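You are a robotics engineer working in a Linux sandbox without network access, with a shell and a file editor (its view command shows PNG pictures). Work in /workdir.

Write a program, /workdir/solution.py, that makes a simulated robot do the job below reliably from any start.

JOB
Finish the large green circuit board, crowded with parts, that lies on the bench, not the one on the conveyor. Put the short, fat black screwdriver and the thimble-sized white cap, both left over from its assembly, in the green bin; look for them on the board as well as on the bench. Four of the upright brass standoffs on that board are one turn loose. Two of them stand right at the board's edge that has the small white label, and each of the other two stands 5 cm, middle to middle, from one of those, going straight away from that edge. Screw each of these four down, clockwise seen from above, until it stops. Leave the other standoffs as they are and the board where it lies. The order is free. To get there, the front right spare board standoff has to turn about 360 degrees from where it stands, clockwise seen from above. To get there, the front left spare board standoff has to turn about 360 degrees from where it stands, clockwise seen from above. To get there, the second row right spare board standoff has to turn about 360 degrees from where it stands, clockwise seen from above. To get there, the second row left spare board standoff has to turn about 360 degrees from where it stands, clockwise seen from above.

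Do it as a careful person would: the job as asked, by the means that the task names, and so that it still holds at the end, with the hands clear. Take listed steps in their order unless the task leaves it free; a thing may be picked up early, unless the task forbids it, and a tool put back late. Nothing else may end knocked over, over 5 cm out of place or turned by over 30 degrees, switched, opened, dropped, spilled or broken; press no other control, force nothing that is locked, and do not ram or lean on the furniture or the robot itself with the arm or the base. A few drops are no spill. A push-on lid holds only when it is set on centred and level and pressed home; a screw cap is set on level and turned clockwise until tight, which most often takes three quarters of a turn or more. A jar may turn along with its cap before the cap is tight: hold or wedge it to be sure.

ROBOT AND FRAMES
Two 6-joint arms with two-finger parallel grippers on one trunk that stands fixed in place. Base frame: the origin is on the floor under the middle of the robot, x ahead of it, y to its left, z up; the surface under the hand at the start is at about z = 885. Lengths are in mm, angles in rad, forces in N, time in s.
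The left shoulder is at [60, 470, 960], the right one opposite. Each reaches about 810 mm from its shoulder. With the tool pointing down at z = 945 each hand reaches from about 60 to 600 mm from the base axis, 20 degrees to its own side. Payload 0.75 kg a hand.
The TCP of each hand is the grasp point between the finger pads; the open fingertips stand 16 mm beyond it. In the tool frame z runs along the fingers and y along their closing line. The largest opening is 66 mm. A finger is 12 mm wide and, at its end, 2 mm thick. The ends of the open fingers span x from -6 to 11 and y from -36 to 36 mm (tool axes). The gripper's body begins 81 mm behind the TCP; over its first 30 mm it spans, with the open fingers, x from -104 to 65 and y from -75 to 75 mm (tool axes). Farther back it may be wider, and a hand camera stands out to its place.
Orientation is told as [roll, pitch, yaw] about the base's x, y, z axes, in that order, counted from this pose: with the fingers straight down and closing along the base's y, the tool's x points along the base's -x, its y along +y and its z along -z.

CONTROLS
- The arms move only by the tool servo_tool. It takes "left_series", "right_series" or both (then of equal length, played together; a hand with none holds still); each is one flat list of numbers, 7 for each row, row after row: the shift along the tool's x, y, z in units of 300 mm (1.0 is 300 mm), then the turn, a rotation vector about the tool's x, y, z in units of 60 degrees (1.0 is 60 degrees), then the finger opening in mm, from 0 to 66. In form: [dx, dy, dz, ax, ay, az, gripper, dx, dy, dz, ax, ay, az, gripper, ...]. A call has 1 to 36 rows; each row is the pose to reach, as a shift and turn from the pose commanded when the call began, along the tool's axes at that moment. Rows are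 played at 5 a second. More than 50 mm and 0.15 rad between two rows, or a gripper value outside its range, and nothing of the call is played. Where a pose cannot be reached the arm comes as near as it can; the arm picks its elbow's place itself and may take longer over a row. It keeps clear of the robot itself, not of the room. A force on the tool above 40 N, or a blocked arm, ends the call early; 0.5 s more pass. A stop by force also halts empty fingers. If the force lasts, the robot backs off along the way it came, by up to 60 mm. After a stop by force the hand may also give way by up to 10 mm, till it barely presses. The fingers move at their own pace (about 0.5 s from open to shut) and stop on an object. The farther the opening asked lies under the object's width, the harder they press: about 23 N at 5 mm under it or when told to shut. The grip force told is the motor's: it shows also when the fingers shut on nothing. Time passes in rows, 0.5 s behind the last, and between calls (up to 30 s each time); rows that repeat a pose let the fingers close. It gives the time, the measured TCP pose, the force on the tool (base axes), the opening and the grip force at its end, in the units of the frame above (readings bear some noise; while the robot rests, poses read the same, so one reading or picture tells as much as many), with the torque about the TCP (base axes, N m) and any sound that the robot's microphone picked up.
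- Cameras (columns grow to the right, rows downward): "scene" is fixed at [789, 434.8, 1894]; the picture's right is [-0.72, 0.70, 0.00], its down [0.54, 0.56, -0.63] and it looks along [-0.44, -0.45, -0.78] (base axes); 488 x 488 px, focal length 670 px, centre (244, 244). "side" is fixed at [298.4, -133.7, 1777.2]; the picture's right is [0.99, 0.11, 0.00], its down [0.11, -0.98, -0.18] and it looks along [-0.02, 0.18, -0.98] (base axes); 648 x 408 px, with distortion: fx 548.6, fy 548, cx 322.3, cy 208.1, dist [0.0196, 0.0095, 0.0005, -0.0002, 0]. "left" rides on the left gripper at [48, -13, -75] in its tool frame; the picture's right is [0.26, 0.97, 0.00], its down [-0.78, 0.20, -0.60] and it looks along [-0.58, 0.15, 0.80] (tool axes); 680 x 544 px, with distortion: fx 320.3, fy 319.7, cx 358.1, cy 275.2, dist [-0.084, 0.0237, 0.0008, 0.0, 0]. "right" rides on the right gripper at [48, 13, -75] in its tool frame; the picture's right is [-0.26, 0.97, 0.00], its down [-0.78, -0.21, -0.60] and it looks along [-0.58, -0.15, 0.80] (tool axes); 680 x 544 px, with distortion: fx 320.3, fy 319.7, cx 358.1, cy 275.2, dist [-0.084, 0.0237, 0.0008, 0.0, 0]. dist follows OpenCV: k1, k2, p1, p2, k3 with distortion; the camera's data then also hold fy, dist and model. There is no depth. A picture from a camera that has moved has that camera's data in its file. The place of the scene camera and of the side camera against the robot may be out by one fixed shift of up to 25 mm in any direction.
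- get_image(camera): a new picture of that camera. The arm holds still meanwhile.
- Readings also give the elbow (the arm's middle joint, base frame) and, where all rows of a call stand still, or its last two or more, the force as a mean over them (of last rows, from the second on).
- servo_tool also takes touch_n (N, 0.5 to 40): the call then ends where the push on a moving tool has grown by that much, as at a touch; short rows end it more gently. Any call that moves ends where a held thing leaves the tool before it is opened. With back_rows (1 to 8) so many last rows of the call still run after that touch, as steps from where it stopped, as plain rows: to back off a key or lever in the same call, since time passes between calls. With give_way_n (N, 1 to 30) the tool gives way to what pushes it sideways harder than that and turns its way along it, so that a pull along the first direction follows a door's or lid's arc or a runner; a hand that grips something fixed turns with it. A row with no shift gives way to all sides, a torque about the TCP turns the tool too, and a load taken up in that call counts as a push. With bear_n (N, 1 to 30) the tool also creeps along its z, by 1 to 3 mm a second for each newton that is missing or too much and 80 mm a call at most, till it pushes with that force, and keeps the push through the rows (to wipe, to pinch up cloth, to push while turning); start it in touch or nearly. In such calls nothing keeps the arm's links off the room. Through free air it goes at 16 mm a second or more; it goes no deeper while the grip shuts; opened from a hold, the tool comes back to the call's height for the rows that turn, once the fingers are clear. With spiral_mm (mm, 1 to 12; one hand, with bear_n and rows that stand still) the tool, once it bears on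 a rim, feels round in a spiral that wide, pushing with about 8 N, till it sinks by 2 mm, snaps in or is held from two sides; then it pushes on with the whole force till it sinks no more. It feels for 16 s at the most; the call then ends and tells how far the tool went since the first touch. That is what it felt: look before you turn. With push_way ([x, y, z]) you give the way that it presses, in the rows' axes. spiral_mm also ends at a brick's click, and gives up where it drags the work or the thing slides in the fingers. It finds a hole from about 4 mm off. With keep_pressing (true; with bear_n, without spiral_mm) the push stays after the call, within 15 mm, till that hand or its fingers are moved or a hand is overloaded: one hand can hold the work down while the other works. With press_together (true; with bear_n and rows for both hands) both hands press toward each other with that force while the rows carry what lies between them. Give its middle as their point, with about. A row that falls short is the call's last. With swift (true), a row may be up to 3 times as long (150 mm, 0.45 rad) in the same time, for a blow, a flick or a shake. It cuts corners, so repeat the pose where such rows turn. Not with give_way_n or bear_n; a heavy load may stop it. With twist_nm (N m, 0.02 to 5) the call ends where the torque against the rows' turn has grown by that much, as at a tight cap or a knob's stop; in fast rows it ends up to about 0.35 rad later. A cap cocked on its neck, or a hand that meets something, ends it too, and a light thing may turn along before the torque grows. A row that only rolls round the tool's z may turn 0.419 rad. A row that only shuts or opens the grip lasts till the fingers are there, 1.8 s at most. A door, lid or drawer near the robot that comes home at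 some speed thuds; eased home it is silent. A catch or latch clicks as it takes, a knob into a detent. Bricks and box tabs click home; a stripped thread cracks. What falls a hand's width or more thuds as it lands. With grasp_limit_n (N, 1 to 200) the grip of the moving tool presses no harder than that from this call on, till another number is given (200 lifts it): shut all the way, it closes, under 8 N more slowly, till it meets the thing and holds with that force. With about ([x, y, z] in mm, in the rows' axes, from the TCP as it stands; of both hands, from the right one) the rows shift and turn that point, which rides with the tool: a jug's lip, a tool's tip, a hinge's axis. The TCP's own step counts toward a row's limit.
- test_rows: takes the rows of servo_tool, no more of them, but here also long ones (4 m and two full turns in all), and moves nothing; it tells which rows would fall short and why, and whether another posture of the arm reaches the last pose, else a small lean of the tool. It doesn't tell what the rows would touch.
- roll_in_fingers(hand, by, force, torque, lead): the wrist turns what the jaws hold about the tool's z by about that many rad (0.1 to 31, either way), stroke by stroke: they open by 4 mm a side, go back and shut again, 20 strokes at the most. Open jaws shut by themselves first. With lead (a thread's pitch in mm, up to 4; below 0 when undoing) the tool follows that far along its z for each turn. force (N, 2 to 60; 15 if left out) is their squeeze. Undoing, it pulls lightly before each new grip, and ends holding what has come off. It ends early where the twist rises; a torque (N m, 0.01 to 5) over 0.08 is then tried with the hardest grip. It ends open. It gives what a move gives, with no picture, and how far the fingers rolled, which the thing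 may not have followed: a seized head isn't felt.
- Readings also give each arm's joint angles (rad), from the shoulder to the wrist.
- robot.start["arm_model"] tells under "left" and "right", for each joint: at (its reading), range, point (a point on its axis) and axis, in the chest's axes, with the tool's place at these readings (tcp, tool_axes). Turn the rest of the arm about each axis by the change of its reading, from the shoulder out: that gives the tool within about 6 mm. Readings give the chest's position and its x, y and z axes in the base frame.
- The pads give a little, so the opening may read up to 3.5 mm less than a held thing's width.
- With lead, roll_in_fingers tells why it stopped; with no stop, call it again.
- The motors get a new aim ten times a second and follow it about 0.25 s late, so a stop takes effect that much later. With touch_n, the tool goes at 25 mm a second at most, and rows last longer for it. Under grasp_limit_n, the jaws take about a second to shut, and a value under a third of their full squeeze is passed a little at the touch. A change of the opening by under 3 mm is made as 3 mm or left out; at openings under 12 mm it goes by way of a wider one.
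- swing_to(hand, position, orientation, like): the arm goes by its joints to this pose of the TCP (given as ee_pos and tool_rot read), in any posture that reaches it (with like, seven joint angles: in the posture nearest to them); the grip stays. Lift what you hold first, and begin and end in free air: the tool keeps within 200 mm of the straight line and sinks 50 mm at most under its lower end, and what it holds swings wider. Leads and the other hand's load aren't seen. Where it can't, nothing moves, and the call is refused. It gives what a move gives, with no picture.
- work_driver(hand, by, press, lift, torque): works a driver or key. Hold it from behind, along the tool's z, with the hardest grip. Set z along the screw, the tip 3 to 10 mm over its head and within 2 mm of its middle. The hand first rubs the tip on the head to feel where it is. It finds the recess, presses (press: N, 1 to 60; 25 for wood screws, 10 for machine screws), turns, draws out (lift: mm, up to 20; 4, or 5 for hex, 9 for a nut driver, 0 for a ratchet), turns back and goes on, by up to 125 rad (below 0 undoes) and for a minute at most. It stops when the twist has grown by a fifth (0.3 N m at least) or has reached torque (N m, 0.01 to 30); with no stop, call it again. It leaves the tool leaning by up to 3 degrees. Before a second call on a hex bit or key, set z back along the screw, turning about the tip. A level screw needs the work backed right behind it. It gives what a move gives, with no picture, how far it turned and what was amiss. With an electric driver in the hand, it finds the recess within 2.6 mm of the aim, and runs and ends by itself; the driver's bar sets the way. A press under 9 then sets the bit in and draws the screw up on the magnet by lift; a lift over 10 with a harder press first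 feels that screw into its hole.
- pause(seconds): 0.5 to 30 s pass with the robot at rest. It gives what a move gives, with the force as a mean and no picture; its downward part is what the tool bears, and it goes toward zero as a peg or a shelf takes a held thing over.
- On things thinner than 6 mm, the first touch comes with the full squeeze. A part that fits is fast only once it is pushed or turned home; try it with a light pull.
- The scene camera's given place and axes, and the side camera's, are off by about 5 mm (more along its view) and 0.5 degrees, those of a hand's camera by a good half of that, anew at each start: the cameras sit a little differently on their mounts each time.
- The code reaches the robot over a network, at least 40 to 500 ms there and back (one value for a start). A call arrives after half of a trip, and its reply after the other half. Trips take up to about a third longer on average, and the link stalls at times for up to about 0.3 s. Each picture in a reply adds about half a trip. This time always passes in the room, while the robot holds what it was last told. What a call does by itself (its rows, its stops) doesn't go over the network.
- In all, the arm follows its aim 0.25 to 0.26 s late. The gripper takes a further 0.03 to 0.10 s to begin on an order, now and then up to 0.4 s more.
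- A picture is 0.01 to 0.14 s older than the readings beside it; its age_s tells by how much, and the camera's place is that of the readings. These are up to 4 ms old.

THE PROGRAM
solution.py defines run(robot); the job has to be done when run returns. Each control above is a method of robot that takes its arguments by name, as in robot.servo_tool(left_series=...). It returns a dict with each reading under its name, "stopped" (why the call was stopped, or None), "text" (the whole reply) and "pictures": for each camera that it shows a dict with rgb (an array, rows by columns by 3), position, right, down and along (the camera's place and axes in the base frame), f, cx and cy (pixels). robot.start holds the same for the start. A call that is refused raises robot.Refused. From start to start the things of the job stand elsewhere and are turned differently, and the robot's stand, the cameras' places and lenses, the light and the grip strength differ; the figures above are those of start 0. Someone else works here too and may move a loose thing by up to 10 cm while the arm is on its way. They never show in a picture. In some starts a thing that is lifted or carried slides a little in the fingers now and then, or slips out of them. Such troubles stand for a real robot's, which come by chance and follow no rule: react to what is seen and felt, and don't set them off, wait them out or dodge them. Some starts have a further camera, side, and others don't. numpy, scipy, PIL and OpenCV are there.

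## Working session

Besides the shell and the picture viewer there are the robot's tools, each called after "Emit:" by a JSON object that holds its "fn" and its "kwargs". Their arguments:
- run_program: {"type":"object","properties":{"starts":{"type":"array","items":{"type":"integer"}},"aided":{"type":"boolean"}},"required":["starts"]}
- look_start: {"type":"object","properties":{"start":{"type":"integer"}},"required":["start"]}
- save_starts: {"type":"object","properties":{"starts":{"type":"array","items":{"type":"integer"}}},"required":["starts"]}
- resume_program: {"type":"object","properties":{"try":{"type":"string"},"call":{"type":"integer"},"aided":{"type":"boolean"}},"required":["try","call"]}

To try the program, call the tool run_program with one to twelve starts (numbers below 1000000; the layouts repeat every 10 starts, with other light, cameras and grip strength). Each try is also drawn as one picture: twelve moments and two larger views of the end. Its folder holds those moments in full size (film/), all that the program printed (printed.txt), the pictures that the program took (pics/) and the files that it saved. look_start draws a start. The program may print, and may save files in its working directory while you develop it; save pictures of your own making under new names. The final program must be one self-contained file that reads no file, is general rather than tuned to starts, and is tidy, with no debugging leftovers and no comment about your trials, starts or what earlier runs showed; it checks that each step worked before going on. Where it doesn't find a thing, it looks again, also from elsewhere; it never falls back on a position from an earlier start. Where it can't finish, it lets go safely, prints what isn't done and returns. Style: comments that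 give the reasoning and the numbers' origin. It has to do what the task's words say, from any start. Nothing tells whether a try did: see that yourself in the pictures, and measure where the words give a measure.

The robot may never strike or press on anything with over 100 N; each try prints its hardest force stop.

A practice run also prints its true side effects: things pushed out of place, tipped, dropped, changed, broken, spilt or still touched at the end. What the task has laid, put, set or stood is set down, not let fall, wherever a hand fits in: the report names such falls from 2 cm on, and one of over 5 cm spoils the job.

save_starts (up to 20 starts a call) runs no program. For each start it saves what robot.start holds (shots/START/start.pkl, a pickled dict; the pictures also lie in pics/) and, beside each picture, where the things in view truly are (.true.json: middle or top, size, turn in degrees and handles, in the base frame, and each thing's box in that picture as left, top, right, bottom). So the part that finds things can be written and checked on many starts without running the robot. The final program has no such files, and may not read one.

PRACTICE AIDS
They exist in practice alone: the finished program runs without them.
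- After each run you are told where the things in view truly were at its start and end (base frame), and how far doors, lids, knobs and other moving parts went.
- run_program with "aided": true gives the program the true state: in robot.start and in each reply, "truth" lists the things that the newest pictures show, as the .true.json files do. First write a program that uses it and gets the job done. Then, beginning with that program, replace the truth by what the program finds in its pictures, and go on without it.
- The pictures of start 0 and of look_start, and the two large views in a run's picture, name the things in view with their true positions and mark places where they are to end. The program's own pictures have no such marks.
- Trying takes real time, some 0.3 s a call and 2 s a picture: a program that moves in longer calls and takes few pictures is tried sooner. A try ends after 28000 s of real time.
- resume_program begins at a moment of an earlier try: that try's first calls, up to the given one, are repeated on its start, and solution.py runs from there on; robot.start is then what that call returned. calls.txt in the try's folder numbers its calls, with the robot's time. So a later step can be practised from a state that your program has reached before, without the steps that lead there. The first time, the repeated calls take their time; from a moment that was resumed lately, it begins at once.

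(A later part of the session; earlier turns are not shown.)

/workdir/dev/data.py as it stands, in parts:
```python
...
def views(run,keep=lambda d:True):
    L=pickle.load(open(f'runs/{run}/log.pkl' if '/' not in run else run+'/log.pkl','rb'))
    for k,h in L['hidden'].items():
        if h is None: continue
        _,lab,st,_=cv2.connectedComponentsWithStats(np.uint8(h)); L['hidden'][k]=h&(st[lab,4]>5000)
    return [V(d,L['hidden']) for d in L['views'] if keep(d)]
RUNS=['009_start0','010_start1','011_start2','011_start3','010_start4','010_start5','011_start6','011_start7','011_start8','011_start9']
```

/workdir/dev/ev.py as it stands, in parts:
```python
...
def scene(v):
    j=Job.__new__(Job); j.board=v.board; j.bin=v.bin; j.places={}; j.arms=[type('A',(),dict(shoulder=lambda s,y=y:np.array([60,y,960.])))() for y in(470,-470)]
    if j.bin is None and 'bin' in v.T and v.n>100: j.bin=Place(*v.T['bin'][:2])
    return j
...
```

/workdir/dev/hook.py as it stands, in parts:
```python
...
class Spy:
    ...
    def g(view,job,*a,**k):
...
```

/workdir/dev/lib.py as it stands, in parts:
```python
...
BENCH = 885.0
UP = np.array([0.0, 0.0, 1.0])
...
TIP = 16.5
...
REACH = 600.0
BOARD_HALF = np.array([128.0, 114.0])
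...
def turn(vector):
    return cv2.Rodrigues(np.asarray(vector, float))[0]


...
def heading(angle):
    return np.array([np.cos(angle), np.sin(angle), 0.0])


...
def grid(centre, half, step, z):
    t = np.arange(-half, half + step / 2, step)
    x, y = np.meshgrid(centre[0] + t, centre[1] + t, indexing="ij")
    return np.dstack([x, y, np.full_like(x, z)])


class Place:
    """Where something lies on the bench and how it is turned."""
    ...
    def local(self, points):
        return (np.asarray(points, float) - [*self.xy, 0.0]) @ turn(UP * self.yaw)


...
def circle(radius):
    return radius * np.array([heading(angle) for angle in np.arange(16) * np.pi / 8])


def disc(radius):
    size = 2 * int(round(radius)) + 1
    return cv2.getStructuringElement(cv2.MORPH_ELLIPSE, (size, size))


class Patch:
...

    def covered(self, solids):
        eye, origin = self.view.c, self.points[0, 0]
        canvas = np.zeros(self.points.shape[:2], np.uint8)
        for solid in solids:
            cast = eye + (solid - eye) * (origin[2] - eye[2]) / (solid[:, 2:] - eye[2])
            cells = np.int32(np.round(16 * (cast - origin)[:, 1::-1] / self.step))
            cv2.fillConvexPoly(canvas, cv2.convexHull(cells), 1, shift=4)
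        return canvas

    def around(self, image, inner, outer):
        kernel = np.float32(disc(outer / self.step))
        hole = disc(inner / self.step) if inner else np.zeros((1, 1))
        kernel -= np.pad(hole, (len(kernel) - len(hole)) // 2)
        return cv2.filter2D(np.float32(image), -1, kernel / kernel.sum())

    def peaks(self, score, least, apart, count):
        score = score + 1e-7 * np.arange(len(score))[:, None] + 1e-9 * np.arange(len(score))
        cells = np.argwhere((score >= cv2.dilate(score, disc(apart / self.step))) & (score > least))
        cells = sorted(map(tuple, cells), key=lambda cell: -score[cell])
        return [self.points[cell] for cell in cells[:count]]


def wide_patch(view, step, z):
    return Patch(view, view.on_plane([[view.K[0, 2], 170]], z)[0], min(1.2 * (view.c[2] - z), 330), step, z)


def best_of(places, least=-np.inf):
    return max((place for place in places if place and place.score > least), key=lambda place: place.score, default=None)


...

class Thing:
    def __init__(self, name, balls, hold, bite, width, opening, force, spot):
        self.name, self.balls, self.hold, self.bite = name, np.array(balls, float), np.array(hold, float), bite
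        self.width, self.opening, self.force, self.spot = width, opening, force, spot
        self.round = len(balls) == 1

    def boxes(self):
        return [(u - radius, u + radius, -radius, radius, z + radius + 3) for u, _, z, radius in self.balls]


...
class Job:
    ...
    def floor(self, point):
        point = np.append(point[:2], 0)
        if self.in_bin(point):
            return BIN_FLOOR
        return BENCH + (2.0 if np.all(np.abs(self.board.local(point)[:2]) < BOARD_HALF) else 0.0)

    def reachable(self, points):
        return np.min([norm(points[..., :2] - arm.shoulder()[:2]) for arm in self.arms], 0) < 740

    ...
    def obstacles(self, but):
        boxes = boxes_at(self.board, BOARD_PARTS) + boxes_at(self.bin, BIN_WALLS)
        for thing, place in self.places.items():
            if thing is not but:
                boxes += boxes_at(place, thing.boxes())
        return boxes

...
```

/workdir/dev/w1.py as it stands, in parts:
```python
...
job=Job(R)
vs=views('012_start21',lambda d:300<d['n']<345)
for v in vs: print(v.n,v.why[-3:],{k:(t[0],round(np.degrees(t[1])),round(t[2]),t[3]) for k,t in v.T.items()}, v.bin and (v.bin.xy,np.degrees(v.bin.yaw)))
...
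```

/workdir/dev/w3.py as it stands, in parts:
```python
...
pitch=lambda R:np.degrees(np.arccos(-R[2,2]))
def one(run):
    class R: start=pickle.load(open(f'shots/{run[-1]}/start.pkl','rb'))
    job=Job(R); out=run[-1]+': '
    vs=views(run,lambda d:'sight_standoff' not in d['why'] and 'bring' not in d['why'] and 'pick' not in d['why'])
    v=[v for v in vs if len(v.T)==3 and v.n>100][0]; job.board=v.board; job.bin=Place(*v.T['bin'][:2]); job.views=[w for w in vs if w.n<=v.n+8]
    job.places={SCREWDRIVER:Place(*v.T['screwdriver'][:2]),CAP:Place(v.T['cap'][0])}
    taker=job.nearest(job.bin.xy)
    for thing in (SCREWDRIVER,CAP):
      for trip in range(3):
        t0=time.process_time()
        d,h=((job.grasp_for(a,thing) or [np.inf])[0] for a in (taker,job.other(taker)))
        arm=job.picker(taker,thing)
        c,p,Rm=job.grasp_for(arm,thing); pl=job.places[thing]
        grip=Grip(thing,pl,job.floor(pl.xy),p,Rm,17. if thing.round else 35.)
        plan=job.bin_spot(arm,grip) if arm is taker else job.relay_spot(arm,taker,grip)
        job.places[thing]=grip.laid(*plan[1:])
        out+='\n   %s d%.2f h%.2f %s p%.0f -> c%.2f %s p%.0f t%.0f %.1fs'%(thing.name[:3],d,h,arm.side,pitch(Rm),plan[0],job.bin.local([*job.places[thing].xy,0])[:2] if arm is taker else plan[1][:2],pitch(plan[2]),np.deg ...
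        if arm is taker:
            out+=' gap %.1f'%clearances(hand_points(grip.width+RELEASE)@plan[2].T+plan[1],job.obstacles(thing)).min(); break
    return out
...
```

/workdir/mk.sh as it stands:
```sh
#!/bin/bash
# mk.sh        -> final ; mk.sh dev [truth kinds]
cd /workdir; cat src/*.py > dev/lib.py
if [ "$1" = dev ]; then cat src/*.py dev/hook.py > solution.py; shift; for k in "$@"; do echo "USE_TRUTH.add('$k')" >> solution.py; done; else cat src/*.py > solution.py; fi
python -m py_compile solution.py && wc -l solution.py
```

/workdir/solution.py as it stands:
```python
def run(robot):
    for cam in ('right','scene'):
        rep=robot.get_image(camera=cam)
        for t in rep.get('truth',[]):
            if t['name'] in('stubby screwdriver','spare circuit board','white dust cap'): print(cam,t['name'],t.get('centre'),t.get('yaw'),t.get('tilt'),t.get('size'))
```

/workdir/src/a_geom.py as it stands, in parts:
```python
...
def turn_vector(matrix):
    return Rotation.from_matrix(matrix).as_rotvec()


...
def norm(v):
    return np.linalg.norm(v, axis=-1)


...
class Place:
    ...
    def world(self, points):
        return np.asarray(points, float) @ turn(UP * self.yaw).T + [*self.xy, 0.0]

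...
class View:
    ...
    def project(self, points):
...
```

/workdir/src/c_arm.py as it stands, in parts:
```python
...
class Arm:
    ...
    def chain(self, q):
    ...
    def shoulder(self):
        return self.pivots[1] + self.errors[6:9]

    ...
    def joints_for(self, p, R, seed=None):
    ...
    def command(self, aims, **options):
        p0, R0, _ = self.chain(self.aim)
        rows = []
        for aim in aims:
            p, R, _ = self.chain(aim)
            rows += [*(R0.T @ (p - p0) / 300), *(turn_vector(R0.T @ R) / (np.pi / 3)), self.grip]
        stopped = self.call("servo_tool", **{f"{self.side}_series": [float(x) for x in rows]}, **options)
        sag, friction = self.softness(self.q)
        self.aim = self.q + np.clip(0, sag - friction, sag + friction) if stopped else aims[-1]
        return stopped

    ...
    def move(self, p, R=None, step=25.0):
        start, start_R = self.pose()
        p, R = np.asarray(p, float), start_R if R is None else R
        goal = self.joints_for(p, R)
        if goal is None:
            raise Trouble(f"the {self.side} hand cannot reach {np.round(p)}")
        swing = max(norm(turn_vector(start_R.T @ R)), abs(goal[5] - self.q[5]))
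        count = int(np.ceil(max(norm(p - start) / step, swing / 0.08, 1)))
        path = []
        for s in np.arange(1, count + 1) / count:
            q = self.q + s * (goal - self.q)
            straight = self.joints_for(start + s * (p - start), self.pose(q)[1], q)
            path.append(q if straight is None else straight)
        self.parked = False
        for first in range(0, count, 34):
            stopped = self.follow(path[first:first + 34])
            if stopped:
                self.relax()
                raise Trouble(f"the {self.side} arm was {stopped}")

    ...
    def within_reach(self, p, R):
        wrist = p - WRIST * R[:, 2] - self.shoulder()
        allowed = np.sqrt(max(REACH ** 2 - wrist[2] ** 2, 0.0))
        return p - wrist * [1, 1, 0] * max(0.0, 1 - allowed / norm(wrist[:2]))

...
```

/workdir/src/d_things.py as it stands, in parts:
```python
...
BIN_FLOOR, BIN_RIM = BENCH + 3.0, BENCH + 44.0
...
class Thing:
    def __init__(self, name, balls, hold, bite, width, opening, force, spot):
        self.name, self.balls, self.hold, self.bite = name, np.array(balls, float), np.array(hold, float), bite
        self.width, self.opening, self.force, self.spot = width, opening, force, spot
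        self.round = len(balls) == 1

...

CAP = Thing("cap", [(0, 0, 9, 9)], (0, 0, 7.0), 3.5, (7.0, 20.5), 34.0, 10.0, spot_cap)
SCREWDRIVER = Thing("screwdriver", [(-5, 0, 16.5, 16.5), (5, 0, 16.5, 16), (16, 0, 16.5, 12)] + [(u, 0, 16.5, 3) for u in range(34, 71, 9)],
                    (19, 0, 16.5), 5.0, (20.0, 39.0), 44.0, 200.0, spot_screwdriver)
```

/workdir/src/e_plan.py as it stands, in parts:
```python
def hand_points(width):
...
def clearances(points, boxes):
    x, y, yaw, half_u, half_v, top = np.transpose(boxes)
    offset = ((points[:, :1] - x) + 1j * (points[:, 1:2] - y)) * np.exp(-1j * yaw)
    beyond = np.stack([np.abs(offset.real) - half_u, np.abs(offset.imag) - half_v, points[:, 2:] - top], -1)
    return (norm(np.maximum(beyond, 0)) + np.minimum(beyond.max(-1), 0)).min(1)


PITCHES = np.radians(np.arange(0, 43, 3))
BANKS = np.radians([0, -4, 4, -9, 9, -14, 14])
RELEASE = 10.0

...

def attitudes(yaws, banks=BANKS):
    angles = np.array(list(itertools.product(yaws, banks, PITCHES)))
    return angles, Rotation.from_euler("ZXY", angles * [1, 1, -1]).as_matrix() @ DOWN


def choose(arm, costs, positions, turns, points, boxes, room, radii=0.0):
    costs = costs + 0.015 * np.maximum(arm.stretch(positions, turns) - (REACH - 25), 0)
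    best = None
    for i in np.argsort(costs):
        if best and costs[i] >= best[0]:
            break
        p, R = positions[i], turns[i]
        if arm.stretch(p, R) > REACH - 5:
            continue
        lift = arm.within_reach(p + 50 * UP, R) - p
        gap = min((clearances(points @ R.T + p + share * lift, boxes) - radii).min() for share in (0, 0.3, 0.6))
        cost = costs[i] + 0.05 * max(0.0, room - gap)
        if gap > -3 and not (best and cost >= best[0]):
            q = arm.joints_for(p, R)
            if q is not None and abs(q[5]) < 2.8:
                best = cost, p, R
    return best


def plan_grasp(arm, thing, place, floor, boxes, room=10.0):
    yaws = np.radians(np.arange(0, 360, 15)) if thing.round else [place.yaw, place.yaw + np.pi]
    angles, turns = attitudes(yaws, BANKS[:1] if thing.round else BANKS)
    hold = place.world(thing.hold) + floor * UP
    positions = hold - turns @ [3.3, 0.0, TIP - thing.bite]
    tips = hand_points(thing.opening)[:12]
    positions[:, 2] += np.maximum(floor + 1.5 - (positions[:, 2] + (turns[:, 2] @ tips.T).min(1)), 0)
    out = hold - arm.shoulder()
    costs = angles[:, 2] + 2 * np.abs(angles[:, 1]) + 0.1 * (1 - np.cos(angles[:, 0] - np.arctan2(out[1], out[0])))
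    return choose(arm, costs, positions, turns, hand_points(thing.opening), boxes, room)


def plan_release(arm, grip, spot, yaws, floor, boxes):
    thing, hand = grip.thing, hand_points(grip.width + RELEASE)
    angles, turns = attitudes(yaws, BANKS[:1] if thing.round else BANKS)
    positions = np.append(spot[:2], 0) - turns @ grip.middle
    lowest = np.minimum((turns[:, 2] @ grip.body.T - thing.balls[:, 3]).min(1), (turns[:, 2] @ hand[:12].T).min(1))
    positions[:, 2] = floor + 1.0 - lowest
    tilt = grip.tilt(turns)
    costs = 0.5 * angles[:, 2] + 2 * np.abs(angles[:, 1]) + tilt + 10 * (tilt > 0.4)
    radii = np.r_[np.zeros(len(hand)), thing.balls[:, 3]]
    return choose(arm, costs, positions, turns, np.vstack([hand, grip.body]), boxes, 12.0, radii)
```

View /workdir/v/a.png

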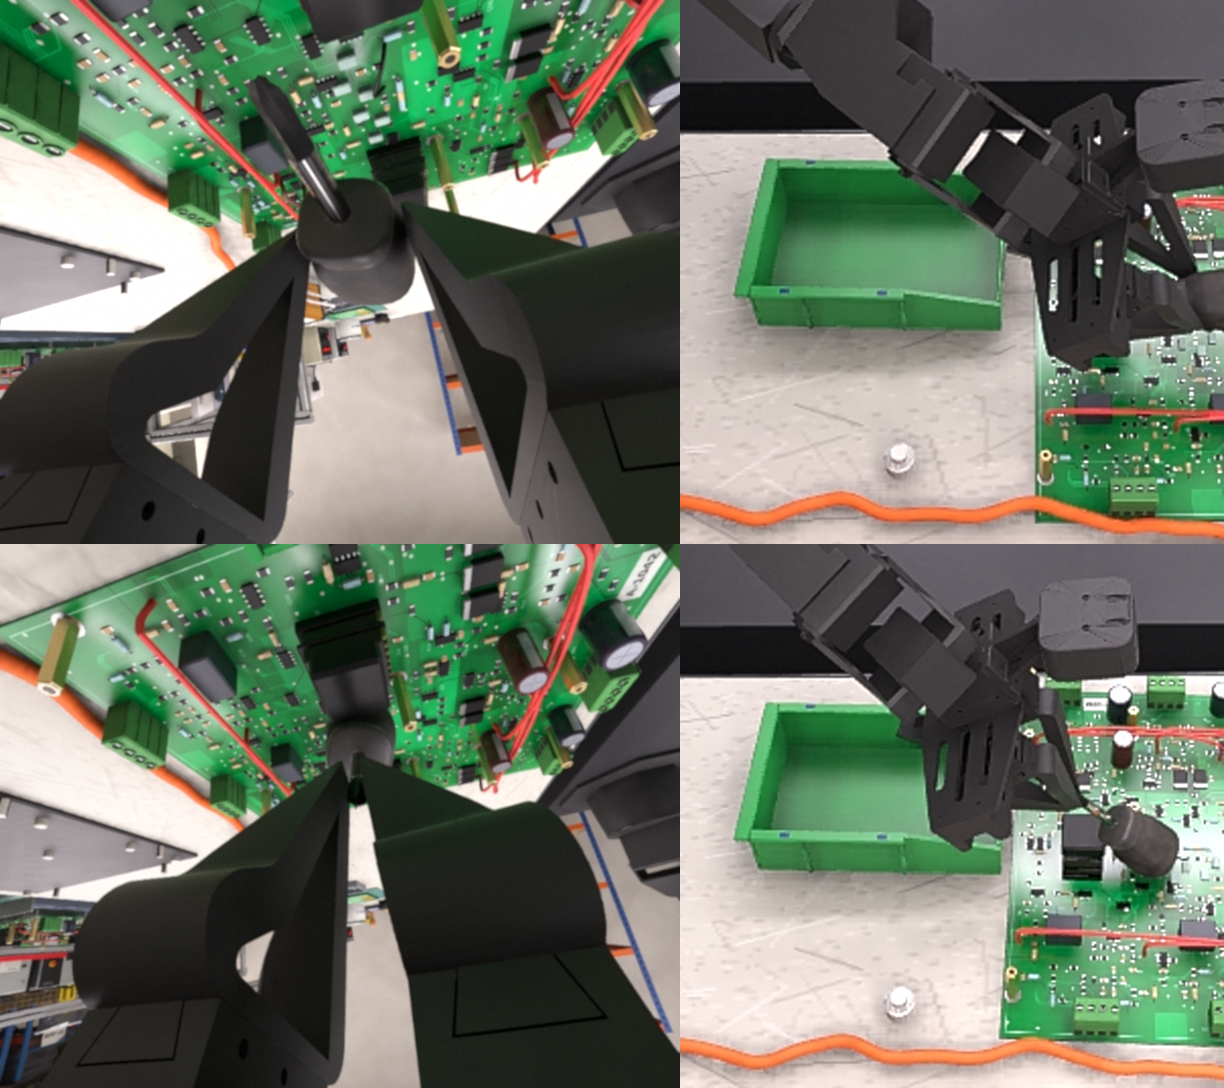

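```bash
cd /workdir && python - <<'E'
p='src/d_things.py'; s=open(p).read()
s=s.replace("(19, 0, 16.5), 5.0, (20.0, 39.0), 44.0","(8, 0, 16.5), (11.0, 8.0, 5.0), (22.0, 39.0), 44.0")
s=s.replace("(0, 0, 7.0), 3.5, (7.0","(0, 0, 7.0), (4.0,), (7.0")
s=s.replace("hold, bite, width","hold, bites, width").replace("self.hold, self.bite = name, np.array(balls, float), np.array(hold, float), bite","self.hold, self.bites = name, np.array(balls, float), np.array(hold, float), bites")
open(p,'w').write(s)
p='src/e_plan.py'; s=open(p).read()
i=s.index('def plan_grasp'); j=s.index('def plan_release')
s=s[:i]+'''def plan_grasp(arm, thing, place, floor, boxes, room=10.0):
    yaws = np.radians(np.arange(0, 360, 15)) if thing.round else [place.yaw, place.yaw + np.pi]
    angles, turns = (np.concatenate([part] * len(thing.bites)) for part in attitudes(yaws, thing))
    bites = np.repeat(thing.bites, len(angles) // len(thing.bites))
    hand, hold = hand_points(thing.opening), place.world(thing.hold) + floor * UP
    positions = hold - 3.3 * turns[:, :, 0] - (TIP - bites[:, None]) * turns[:, :, 2]
    positions[:, 2] = np.maximum(positions[:, 2], floor + 1.5 - (turns[:, 2] @ hand.T).min(1))
    out = hold - arm.shoulder()
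    costs = angles[:, 2] + 2 * np.abs(angles[:, 1]) + 0.1 * (1 - np.cos(angles[:, 0] - np.arctan2(out[1], out[0])))
    return choose(arm, costs + 0.03 * (bites.max() - bites), positions, turns, hand, boxes, room)


'''+s[j:]
s=s.replace('''def attitudes(yaws, banks=BANKS):
    angles = np.array(list(itertools.product(yaws, banks, PITCHES)))''','''def attitudes(yaws, thing):
    angles = np.array(list(itertools.product(yaws, BANKS[:1] if thing.round else BANKS, PITCHES)))''')
s=s.replace("attitudes(yaws, BANKS[:1] if thing.round else BANKS)","attitudes(yaws, thing)")
s=s.replace("(turns[:, 2] @ hand[:12].T)","(turns[:, 2] @ hand.T)")
s=s.replace("+ tilt + 10 * (tilt > 0.4)","+ 1.3 * tilt + 10 * (tilt > 0.4)")
s=s.replace('''    x, y, yaw, half_u, half_v, top = np.transpose(boxes)
''','''    x, y, yaw, half_u, half_v, top = np.transpose(boxes)
''')
i=s.index('def choose'); j=s.index('def plan_grasp')
s=s[:i]+'''def choose(arm, costs, positions, turns, points, boxes, room, radii=0.0):
    stretch = arm.stretch(positions, turns)
    costs = np.where(stretch < REACH - 5, costs + 0.015 * np.maximum(stretch - (REACH - 25), 0), np.inf)
    best, limit, boxes = None, 10.0, np.array(boxes)
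    for i in np.argsort(costs):
        if costs[i] >= limit:
            break
        p, R = positions[i], turns[i]
        lift, placed = arm.within_reach(p + 50 * UP, R) - p, points @ R.T + p
        low = placed[:, 2] < BIN_RIM + room + 15
        margins = np.broadcast_to(radii, low.shape)[low]
        gap = room
        for share in (0, 0.3, 0.6):
            gap = (clearances(placed[low] + share * lift, boxes) - margins).min(initial=gap)
            cost = costs[i] + 0.05 * (room - gap)
            if gap < -3 or cost >= limit:
                break
        else:
            q = arm.joints_for(p, R)
            if q is not None and abs(q[5]) < 2.8:
                best, limit = (cost, p, R), cost
    return best


'''+s[j:]
open(p,'w').write(s)
p='src/c_arm.py'; s=open(p).read()
s=s.replace('''        rows = []
        for aim in aims:
            p, R, _ = self.chain(aim)
            rows += [*(R0.T @ (p - p0) / 300), *(turn_vector(R0.T @ R) / (np.pi / 3)), self.grip]
''','''        rows = []
        for last, aim in zip([self.aim, *aims], aims):
            (p1, R1, _), (p2, R2, _) = self.chain(last), self.chain(aim)
            parts = 1 + int(max(norm(p2 - p1) / 45, norm(turn_vector(R1.T @ R2)) / 0.145))
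            for part in range(parts):
                p, R, _ = self.chain(last + (aim - last) * (part + 1) / parts)
                rows += [*(R0.T @ (p - p0) / 300), *(turn_vector(R0.T @ R) / (np.pi / 3)), self.grip]
''')
s=s.replace("range(0, count, 34)","range(0, count, 30)").replace("first + 34","first + 30")
open(p,'w').write(s)
p='dev/w3.py'; s=open(p).read()
s=s.replace("pitch(Rm),plan[0]","pitch(Rm)+TIP*0,plan[0]").replace("out+='\\n   %s d","out+='\\n  b%.0f'%(TIP-grip.pad[2])+' %s d"); open(p,'w').write(s)
E
./mk.sh dev; python dev/w3.py
```

```text
1239 solution.py
0: 
  b11 scr d1.69 h0.63 right p42 -> c1.02 [-43.   0.] p36 t6 2.5s gap 0.6
  b4 cap d0.21 h0.85 right p12 -> c0.18 [52. -0.] p12 t0 4.0s gap 10.5
1: 
  b11 scr d1.59 h0.55 left p0 -> c0.00 [287. -35.] p0 t0 10.1s
  b11 scr d0.00 h0.04 right p0 -> c0.35 [ 9. -0.] p0 t0 0.0s gap 5.0
  b4 cap d0.25 h0.30 right p12 -> c0.38 [52. -0.] p3 t9 4.4s gap 9.1
2: 
  b11 scr d1.49 h0.55 right p42 -> c1.02 [-43.   0.] p36 t6 1.2s gap 0.6
  b4 cap d0.22 hinf right p12 -> c0.18 [52. -0.] p12 t0 4.0s gap 10.5
3: 
  b11 scr d0.86 h0.52 right p24 -> c0.71 [-9.  0.] p24 t0 4.2s gap 2.0
  b4 cap d0.00 h1.06 right p0 -> c0.04 [-52.  -0.] p0 t0 2.9s gap 11.2
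4: 
  b8 scr dinf h0.53 left p0 -> c0.10 [333. -11.] p0 t0 3.0s
  b11 scr d0.00 h0.04 right p0 -> c0.35 [-43.   0.] p0 t0 0.0s gap 5.0
  b4 cap d0.47 h0.37 right p27 -> c0.48 [ 36. -24.] p27 t0 4.2s gap 7.1
5: 
  b11 scr dinf h0.56 left p0 -> c1.05 [263.  25.] p0 t0 11.3s
  b11 scr d0.00 h0.04 right p0 -> c0.35 [-43.  -0.] p0 t0 0.0s gap 5.0
  b4 cap d0.42 h0.21 right p24 -> c0.40 [52. -0.] p18 t6 4.6s gap 9.8
6: 
  b11 scr d1.07 h0.53 right p33 -> c0.86 [-43.  -0.] p33 t0 4.7s gap 0.6
  b4 cap d0.07 h0.58 right p3 -> c0.08 [ 28. -24.] p3 t0 3.0s gap 11.4
7: 
  b8 scr d1.63 h0.51 left p0 -> c0.46 [321. -70.] p12 t12 7.6s
  b11 scr d0.05 h0.23 right p0 -> c0.35 [-9.  0.] p0 t0 0.0s gap 5.0
  b4 cap d0.31 h0.89 right p18 -> c0.48 [-53.  -0.] p0 t18 5.1s gap 10.6
8: 
  b11 scr d0.94 h0.74 right p27 -> c0.75 [-43.  -0.] p24 t3 0.3s gap 2.6
  b4 cap d0.00 hinf right p0 -> c0.13 [52. -0.] p0 t0 2.6s gap 9.5
9: 
  b11 scr d0.76 h0.52 right p18 -> c0.62 [9. 0.] p12 t6 0.2s gap 4.5
  b4 cap d0.01 h1.05 right p0 -> c0.13 [52.  0.] p0 t0 2.9s gap 9.5
```

```bash
cd /workdir && python - <<'E'
p='src/e_plan.py'; s=open(p).read()
s=s.replace("cost = costs[i] + 0.05 * (room - gap)","cost = costs[i] + 0.05 * (room - gap) + 0.1 * max(3.0 - gap, 0.0)").replace("RELEASE = 10.0","RELEASE = 8.0").replace("+ 1.3 * tilt +","+ 1.1 * tilt +")
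open(p,'w').write(s)
p='dev/w3.py'; s=open(p).read()
s=s.replace("out+='\\n  b%.0f'%(TIP-grip.pad[2])+","out+='\\n  b%.0f g%.1f'%(TIP-grip.pad[2],clearances(hand_points(thing.opening)@Rm.T+p,job.obstacles(thing)).min())+"); open(p,'w').write(s)
E
./mk.sh dev; python dev/w3.py | grep -v cap
```

```text
1239 solution.py
0: 
  b5 g0.4 scr d2.05 h0.79 right p42 -> c0.80 [ 7. -0.] p21 t21 2.6s gap 7.7
1: 
  b5 g2.4 scr d1.83 h0.78 left p4 -> c0.00 [287. -35.] p0 t0 11.2s
  b11 g36.4 scr d0.00 h0.04 right p0 -> c0.30 [ 9. -0.] p0 t0 0.0s gap 6.0
2: 
  b5 g2.2 scr d1.65 h0.79 right p42 -> c0.80 [ 7. -0.] p21 t21 1.3s gap 7.7
3: 
  b5 g3.4 scr d0.95 h0.64 right p24 -> c0.52 [ 8. -0.] p12 t12 4.3s gap 8.2
4: 
  b8 g1.8 scr dinf h0.65 left p0 -> c0.10 [333. -11.] p0 t0 3.4s
  b11 g35.8 scr d0.00 h0.04 right p0 -> c0.30 [-9.  0.] p0 t0 0.0s gap 6.0
5: 
  b5 g2.1 scr dinf h0.84 left p4 -> c1.00 [263.  25.] p0 t0 12.6s
  b11 g10.1 scr d0.00 h0.04 right p0 -> c0.30 [43.  0.] p0 t0 0.0s gap 6.0
6: 
  b5 g2.2 scr d1.24 h0.66 right p33 -> c0.66 [-41.  -0.] p15 t18 5.1s gap 8.3
7: 
  b8 g2.1 scr d1.86 h0.59 left p0 -> c0.42 [321. -70.] p12 t12 7.8s
  b11 g35.8 scr d0.05 h0.23 right p0 -> c0.30 [-43.   0.] p0 t0 0.0s gap 6.0
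8: 
  b5 g3.0 scr d1.03 h0.90 right p27 -> c0.57 [42.  0.] p15 t12 0.3s gap 7.8
9: 
  b5 g2.8 scr d0.89 h0.66 right p18 -> c0.44 [ 8. -0.] p9 t9 0.3s gap 8.2
```

```bash
cd /workdir && cat > dev/w8.py <<'E'
import sys,time; sys.path.insert(0,'dev')
from data import *; from lib import *
ims=[]
for run in ('013_start30','013_start36','012_start21'):
    for v in views(run,lambda d:'cap' in d['T'] and d['T']['cap'][3] not in(0,None) and d['T']['cap'][4]):
        xy,yaw,z,tilt,_=v.T['cap']; P=np.append(xy,z); px=v.project(P)
        if not(20<px[0]<660 and 20<px[1]<520) or v.arm.hidden[int(px[1]),int(px[0])]: continue
        if run[-2:]=='21' and v.n>356: continue
        k=320/norm(P-v.c)*24
        M=np.float32([[k/50,0,px[0]-k],[0,k/50,px[1]-k]])
        im=cv2.warpAffine(np.uint8(v.rgb[...,::-1]),M,(100,100),flags=cv2.INTER_CUBIC|cv2.WARP_INVERSE_MAP)
        cv2.putText(im,f'{run[-2:]}:{v.n} t{tilt}',(0,10),0,0.38,(0,0,255)); ims.append(im)
print(len(ims)); ims+= [ims[0]*0]*(-len(ims)%11)
cv2.imwrite('v/a.png',np.vstack([np.hstack(ims[i:i+11]) for i in range(0,len(ims),11)]))
E
python dev/w8.py
```

```text
52
```

View /workdir/v/a.png

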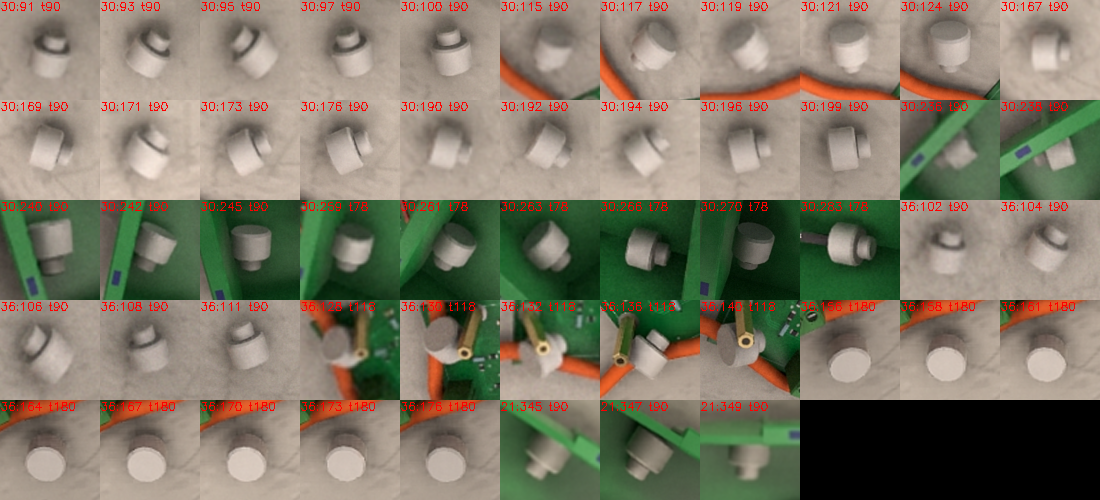

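```bash
cd /workdir && python - <<'E'
p='src/d_things.py'; s=open(p).read()
s=s.replace('''    def covered(self, solids):
        eye, origin = self.view.c, self.points[0, 0]
        canvas = np.zeros(self.points.shape[:2], np.uint8)
        for solid in solids:
            cast = eye + (solid - eye) * (origin[2] - eye[2]) / (solid[:, 2:] - eye[2])
            cells = np.int32(np.round(16 * (cast - origin)[:, 1::-1] / self.step))
            cv2.fillConvexPoly(canvas, cv2.convexHull(cells), 1, shift=4)
        return canvas
''','''    def cells(self, points):
        eye, origin = self.view.c, self.points[0, 0]
        cast = eye + (points - eye) * (origin[2] - eye[2]) / (points[:, 2:] - eye[2])
        return (cast - origin)[:, :2] / self.step

    def covered(self, solids):
        canvas = np.zeros(self.points.shape[:2], np.uint8)
        for solid in solids:
            cv2.fillConvexPoly(canvas, cv2.convexHull(np.int32(np.round(16 * self.cells(solid)[:, ::-1]))), 1, shift=4)
        return canvas
''')
i=s.index('class Thing:')
s=s[:i]+'''def cap_surface():
    faces = [((0, -9), (9, -9), (0, -1), 1.0), ((9, -9), (9, 2), (1, 0), 1.0), ((9, 2), (4.7, 2), (0, 1), 0.78),
             ((4.7, 2), (4.7, 9), (1, 0), 1.0), ((4.7, 9), (0, 9), (0, 1), 1.0)]
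    rows = []
    for start, end, (out, up), light in faces:
        for radius, height in np.linspace(start, end, 34):
            for angle in np.linspace(0, 2 * np.pi, int(20 * radius) + 1):
                rows.append([*(radius * heading(angle) + height * UP), *(out * heading(angle) + up * UP), light])
    return np.split(np.array(rows), [3, 6], axis=1)


CAP_SURFACE = cap_surface()
FALLEN = [turn([np.pi, 0, 0])] + [turn(np.pi / 2 * heading(angle)) for angle in np.arange(20) * np.pi / 10]


def match_fallen_cap(view, point, floor, R):
    patch, frame = (Patch(view, point, half, 0.5, floor + 9) for half in (30, 22))
    points, normals, light = CAP_SURFACE
    points, normals = points @ R.T + [*point[:2], floor + 9], normals @ R.T
    facing = np.nonzero(((view.c - points) * normals).sum(1) > 0)[0]
    order = facing[np.argsort(-norm(points[facing] - view.c))]
    cells = tuple(np.clip(np.round(frame.cells(points[order])), 0, len(frame.points) - 1).astype(int).T)
    shape = np.zeros(frame.white.shape, np.uint8)
    shape[cells] = 1
    near, core = cv2.dilate(shape, disc(8)), np.float32(cv2.erode(shape, disc(2)))
    top = max(np.percentile(frame.white[shape > 0], 85), 0.1)
    ground = min(np.median(frame.white[near == 0]) / top, 0.95)
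    footprint = frame.covered([circle(9) + [*point[:2], floor]])
    model = ground * (1 - SH * cv2.GaussianBlur(np.float32(footprint), (0, 0), SG))
    side = 0.3 + 0.3 * ground
    model[cells] = light[order, 0] * (side + (1 - side) * np.maximum(normals[order, 2], -0.3))
    model = cv2.GaussianBlur(model, (0, 0), 1.5)
    likeness = np.nan_to_num(cv2.matchTemplate(patch.white, model, cv2.TM_CCOEFF_NORMED, mask=near), posinf=0.0)
    misfit = cv2.matchTemplate(patch.white * patch.grey / top, model, cv2.TM_SQDIFF, mask=core) / core.sum()
    score = likeness - 10 * misfit
    cell = np.unravel_index(score.argmax(), score.shape)
    return Place(grid(point, 8, 0.5, 0)[cell], 0.0, score[cell])


SH, SG = 0.5, 8


'''+s[i:]
open(p,'w').write(s)
E
./mk.sh dev; cat > dev/w9.py <<'E'
import sys,time; sys.path.insert(0,'dev')
from data import *; from lib import *
import lib
from multiprocessing import Pool
cv2.setNumThreads(1)
VS=[]
for run in ('013_start30','013_start36','012_start21'):
    for v in views(run,lambda d:'cap' in d['T'] and d['T']['cap'][3] in(90,180) and d['T']['cap'][4]):
        xy,yaw,z,tilt,_=v.T['cap']; P=np.append(xy,z); px=v.project(P)
        if not(20<px[0]<660 and 20<px[1]<520) or v.arm.hidden[int(px[1]),int(px[0])]: continue
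        if run[-2:]=='21' and v.n>356: continue
        v.run=run; VS.append(v)
def one(a):
    lib.SH,lib.SG=a; out=[]
    for v in VS:
        xy,yaw,z,tilt,_=v.T['cap']
        f=best_of(match_fallen_cap(v,xy,z-9,R) for R in FALLEN); out.append((f.score,norm(f.xy-xy)))
    return np.array(out)
if __name__=='__main__':
    np.set_printoptions(precision=2,suppress=True,linewidth=250)
    A=[(.5,8),(.4,6),(.6,8),(.5,11),(.65,11),(.8,14)]
    for a,o in zip(A,Pool(2).map(one,A)):
        print(a,np.percentile(o[:,0],[10,25,50,90]),np.percentile(o[:,1],[50,90]))
        if a==A[0]: print(*[f'{v.n}:{s:.2f}/{d:.0f}' for v,(s,d) in zip(VS,o)])
E
time python dev/w9.py
```

```text
1283 solution.py
(0.5, 8) [0.44 0.75 0.84 0.93] [1.8  3.64]
91:0.76/1 93:0.74/2 95:0.79/2 97:0.75/2 100:0.74/2 115:0.90/1 117:0.88/2 119:0.93/1 121:0.91/2 124:0.81/2 167:0.89/2 169:0.88/1 171:0.84/2 173:0.85/2 176:0.78/2 190:0.91/1 192:0.90/1 194:0.87/0 196:0.87/1 199:0.80/1 236:0.02/3 238:-0.88/4 240:0.37/2 242:0.44/2 245:0.54/1 102:0.81/2 104:0.80/4 106:0.85/3 108:0.84/4 111:0.79/5 156:0.92/2 158:0.93/2 161:0.93/2 164:0.93/2 167:0.93/2 170:0.93/2 173:0.93/2 176:0.93/2 345:0.53/4 347:0.65/4 349:0.05/4
(0.4, 6) [0.44 0.74 0.84 0.92] [1.8  3.64]
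(0.6, 8) [0.44 0.75 0.84 0.93] [1.8  3.64]
(0.5, 11) [0.44 0.74 0.84 0.92] [1.8  3.64]
(0.65, 11) [0.44 0.75 0.85 0.93] [1.8  3.64]
(0.8, 14) [0.44 0.74 0.85 0.93] [1.8  3.64]
real	0m38.627s
user	0m58.126s
sys	0m0.874s
```

```bash
cd /workdir && python - <<'E'
p='src/d_things.py'; s=open(p).read()
s=s.replace("1 - SH * cv2.GaussianBlur(np.float32(footprint), (0, 0), SG)","1 - 0.5 * cv2.GaussianBlur(np.float32(footprint), (0, 0), 8)")
s=s.replace('''SH, SG = 0.5, 8
''','''def spot_fallen_cap(view, scene):
    patch = wide_patch(view, 1.0, BENCH + 12)
    pale = patch.grey & (patch.white > 0.3) & patch.seen
    top, ring = patch.around(patch.white, 0, 5), patch.around(np.minimum(patch.white, 1.0), 9, 13)
    shaded = np.minimum(1 - ring / np.maximum(top, 0.1), 0.25)
    alone = 1 - patch.around(pale & (patch.white > 0.97 * top), 9, 13)
    score = shaded * alone * (patch.around(pale, 0, 8) > 0.9) * (top > 0.5) * scene.reachable(patch.points)
    return best_of((match_fallen_cap(view, point, scene.floor(point), R)
                    for point in patch.peaks(score, 0.02, 9, 8) for R in FALLEN), 0.5)
''')
open(p,'w').write(s)
E
./mk.sh dev; cat > dev/w10.py <<'E'
import sys,time; sys.path.insert(0,'dev')
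from w9 import *
from ev import scene
import lib
def one(v):
    pts=[]; old=lib.match_fallen_cap
    lib.match_fallen_cap=lambda view,point,floor,R: pts.append(point) if R is FALLEN[0] else None
    spot_fallen_cap(v,scene(v)); lib.match_fallen_cap=old
    d=[norm(p[:2]-v.T['cap'][0]) for p in pts]
    return '%d:%s'%(v.n,'%d/%.0f'%(np.argmin(d),min(d)) if d else '-')
print(*map(one,VS))
E
time python dev/w10.py
```

```text
1291 solution.py
91:7/81 93:7/2 95:3/2 97:7/76 100:0/2 115:7/113 117:1/3 119:1/4 121:2/4 124:2/4 167:1/1 169:1/1 171:2/2 173:3/2 176:1/2 190:0/2 192:1/3 194:3/3 196:0/2 199:0/3 236:0/4 238:2/106 240:0/4 242:0/5 245:0/4 102:7/174 104:5/61 106:0/1 108:2/0 111:0/2 156:1/5 158:0/6 161:0/6 164:0/5 167:0/6 170:0/5 173:0/6 176:0/5 345:0/4 347:0/4 349:0/5
real	0m6.663s
user	0m5.546s
sys	0m0.753s
```

```bash
cd /workdir && python - <<'E'
p='src/d_things.py'; s=open(p).read()
s=s.replace('''    return best_of((match_fallen_cap(view, point, scene.floor(point), R)
                    for point in patch.peaks(score, 0.02, 9, 8) for R in FALLEN), 0.5)
''','''    board = np.all(np.abs(scene.board.local(patch.points)[..., :2]) < BOARD_HALF, -1)
    points = patch.peaks(score * ~board, 0.02, 9, 8) + patch.peaks(score * board, 0.02, 9, 5)
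    return best_of((match_fallen_cap(view, point, scene.floor(point), R) for point in points for R in FALLEN), 0.5)
''')
open(p,'w').write(s)
E
./mk.sh dev; python dev/w10.py; cat > dev/w11.py <<'E'
import sys,time; sys.path.insert(0,'dev')
from data import *; from lib import *
from ev import scene
import lib
from multiprocessing import Pool
cv2.setNumThreads(1)
def one(run):
    out=[]
    vs=views(run,lambda d:'sight_standoff' not in d['why'] and 'bring' not in d['why'] and d['board'] is not None)
    for v in vs[::(3 if '21' in run else 1)]:
        got=[]; old=lib.best_of
        lib.best_of=lambda ps,least=0: got.extend(ps)
        spot_fallen_cap(v,scene(v)); lib.best_of=old
        T=v.T.get('cap'); got=[g for g in got if T is None or norm(g.xy-T[0])>18]
        f=old(got)
        if f: out.append((f.score,run,v.n,f.xy,scene(v).floor(f.xy),norm(np.append(f.xy,895)-v.c)))
    return out
if __name__=='__main__':
    res=sum(Pool(2).map(one,RUNS+['012_start21'],1),[]); res.sort(key=lambda r:-r[0]); pickle.dump(res,open('/tmp/ff.pkl','wb'))
    print(len(res),np.percentile([r[0] for r in res],[50,90,97]))
    for r in res[:16]: print('%.2f'%r[0],r[1],r[2],r[3].round(),r[4],round(r[5]))
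E
time python dev/w11.py
```

```text
1292 solution.py
91:6/81 93:6/2 95:1/2 97:7/76 100:0/2 115:7/113 117:1/3 119:0/4 121:1/4 124:2/4 167:1/1 169:0/1 171:1/2 173:3/2 176:0/2 190:0/2 192:0/3 194:0/3 196:0/2 199:0/3 236:0/4 238:0/106 240:0/4 242:0/5 245:0/4 102:6/174 104:4/61 106:0/1 108:2/0 111:0/2 156:0/5 158:0/6 161:0/6 164:0/5 167:0/6 170:0/5 173:0/6 176:0/5 345:0/4 347:0/4 349:0/5
258 [0.36611995 0.53013692 0.59187422]
0.67 010_start4 360 [597. -92.] 885.0 217
0.66 011_start8 17 [478.  38.] 887.0 296
0.64 012_start21 448 [568. 500.] 885.0 381
0.62 011_start2 17 [491. 101.] 887.0 296
0.61 009_start0 372 [494. -24.] 885.0 379
0.60 012_start21 17 [446. 144.] 887.0 296
0.60 009_start0 374 [494. -24.] 885.0 226
0.60 010_start4 17 [499. 169.] 887.0 302
0.59 011_start3 247 [413.  40.] 887.0 469
0.59 011_start7 17 [486. 111.] 887.0 295
0.57 010_start5 398 [245. -26.] 885.0 197
0.56 012_start21 396 [568. 365.] 885.0 327
0.56 009_start0 17 [486. 217.] 887.0 330
0.55 010_start5 362 [436. 160.] 887.0 340
0.55 010_start1 23 [422. 126.] 887.0 225
0.55 011_start2 279 [464.  85.] 887.0 309
real	5m59.599s
user	11m1.228s
sys	0m2.012s
```

```bash
cd /workdir && cat > dev/w12.py <<'E'
import sys,time; sys.path.insert(0,'dev')
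from w9 import *
from ev import scene
def rank(v,f):
    patch = wide_patch(v, 1.0, BENCH + 12); sc=scene(v)
    score=f(patch)*sc.reachable(patch.points)*~np.all(np.abs(sc.board.local(patch.points)[..., :2]) < BOARD_HALF, -1)
    d=[norm(p[:2]-v.T['cap'][0]) for p in patch.peaks(score,0.0,9,40)]
    return next((i for i,x in enumerate(d) if x<8),99)
def A(patch):
    pale = patch.grey & (patch.white > 0.3) & patch.seen
    top, ring = patch.around(patch.white, 0, 5), patch.around(np.minimum(patch.white, 1.0), 9, 13)
    return np.minimum(1 - ring / np.maximum(top, 0.1), 0.25)*(1 - patch.around(pale & (patch.white > 0.97 * top), 9, 13))*(patch.around(pale, 0, 8) > 0.9) * (top > 0.5)
def B(patch):
    pale = patch.grey & (patch.white > 0.3) & patch.seen
    w=cv2.GaussianBlur(patch.white,(0,0),1.0); ok=cv2.erode(np.uint8(pale),disc(2))
    gx,gy=cv2.Sobel(w,cv2.CV_32F,1,0)*ok/8,cv2.Sobel(w,cv2.CV_32F,0,1)*ok/8
    m=np.hypot(gx,gy); k=np.minimum(m,0.06)/(m+1e-6); gx*=k; gy*=k
    a,b,c=(patch.around(x,0,12) for x in (gx*gx,gy*gy,gx*gy))
    return np.sqrt(np.maximum(a*b-c*c,0))**.5*(patch.around(pale, 0, 8) > 0.9)*(patch.around(patch.white,0,6)>0.5)
for f in (A,B): print(*[rank(v,f) for v in VS])
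E
python dev/w12.py
```

```text
18 6 1 11 0 11 1 0 1 2 1 0 1 3 0 0 0 0 0 0 0 99 0 0 0 23 8 0 2 0 0 0 0 0 0 0 0 0 0 0 0
0 0 0 0 0 0 99 0 0 0 0 0 0 0 0 99 0 0 0 0 4 99 2 2 0 0 0 0 0 0 0 0 0 0 0 0 0 0 7 1 2
```

```bash
cd /workdir && python - <<'E'
p='src/d_things.py'; s=open(p).read()
i=s.index("    top, ring = patch.around(patch.white, 0, 5)"); j=s.index("    board = np.all(np.abs(scene.board.local(patch.points)")
s=s[:i]+'''    slope = np.array(np.gradient(cv2.GaussianBlur(patch.white, (0, 0), 1.0))) * cv2.erode(np.uint8(pale), disc(2))
    down, across = slope / np.maximum(np.hypot(*slope), 0.06)
    a, b, c = (cv2.GaussianBlur(product, (0, 0), 7) for product in (down * down, across * across, down * across))
    score = (a * b - c * c) * (patch.around(pale, 0, 8) > 0.9) * (patch.around(patch.white, 0, 6) > 0.5)
    score *= scene.reachable(patch.points)
'''+s[j:]
s=s.replace("patch.peaks(score * ~board, 0.02, 9, 8) + patch.peaks(score * board, 0.02, 9, 5)","patch.peaks(score * ~board, 1e-4, 9, 5) + patch.peaks(score * board, 1e-4, 9, 4)")
s=s.replace("for point in points for R in FALLEN), 0.5)","for point in points for R in FALLEN), 0.7)")
open(p,'w').write(s)
E
./mk.sh dev; python dev/w10.py; cat > dev/w13.py <<'E'
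import sys,time; sys.path.insert(0,'dev')
from w9 import *
from ev import scene
def one(v):
    f=spot_fallen_cap(v,scene(v)); return '%d:%s'%(v.n,'%.2f/%.0f'%(f.score,norm(f.xy-v.T['cap'][0])) if f else '-')
print(*Pool(2).map(one,VS))
E
time python dev/w13.py
```

```text
1293 solution.py
91:0/3 93:0/4 95:0/4 97:0/4 100:0/4 115:0/1 117:0/4 119:0/1 121:0/2 124:0/2 167:0/5 169:0/7 171:0/6 173:0/7 176:0/8 190:0/6 192:0/8 194:0/6 196:0/6 199:0/7 236:4/4 238:4/28 240:2/1 242:1/2 245:0/3 102:0/5 104:0/6 106:0/5 108:0/6 111:0/5 156:0/3 158:0/3 161:0/3 164:0/2 167:0/3 170:0/2 173:0/3 176:0/2 345:1/353 347:2/2 349:2/6Traceback (most recent call last):
  File "/workdir/dev/w13.py", line 6, in <module>
    print(*Pool(2).map(one,VS))
           ~~~~~~~~~~~^^^^^^^^
    return self._map_async(func, iterable, mapstar, chunksize).get()
           ~~~~~~~~~~~~~~~~~~~~~~~~~~~~~~~~~~~~~~~~~~~~~~~~~~~~~~~^^
    raise self._value
    put(task)
    ~~~^^^^^^
    self._send_bytes(_ForkingPickler.dumps(obj))
                     ~~~~~~~~~~~~~~~~~~~~~^^^^^
    cls(buf, protocol).dump(obj)
    ~~~~~~~~~~~~~~~~~~~~~~~^^^^^
AttributeError: Can't get local object 'V.__init__.<locals>.A'

real	0m1.369s
user	0m1.149s
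sys	0m0.410s
```

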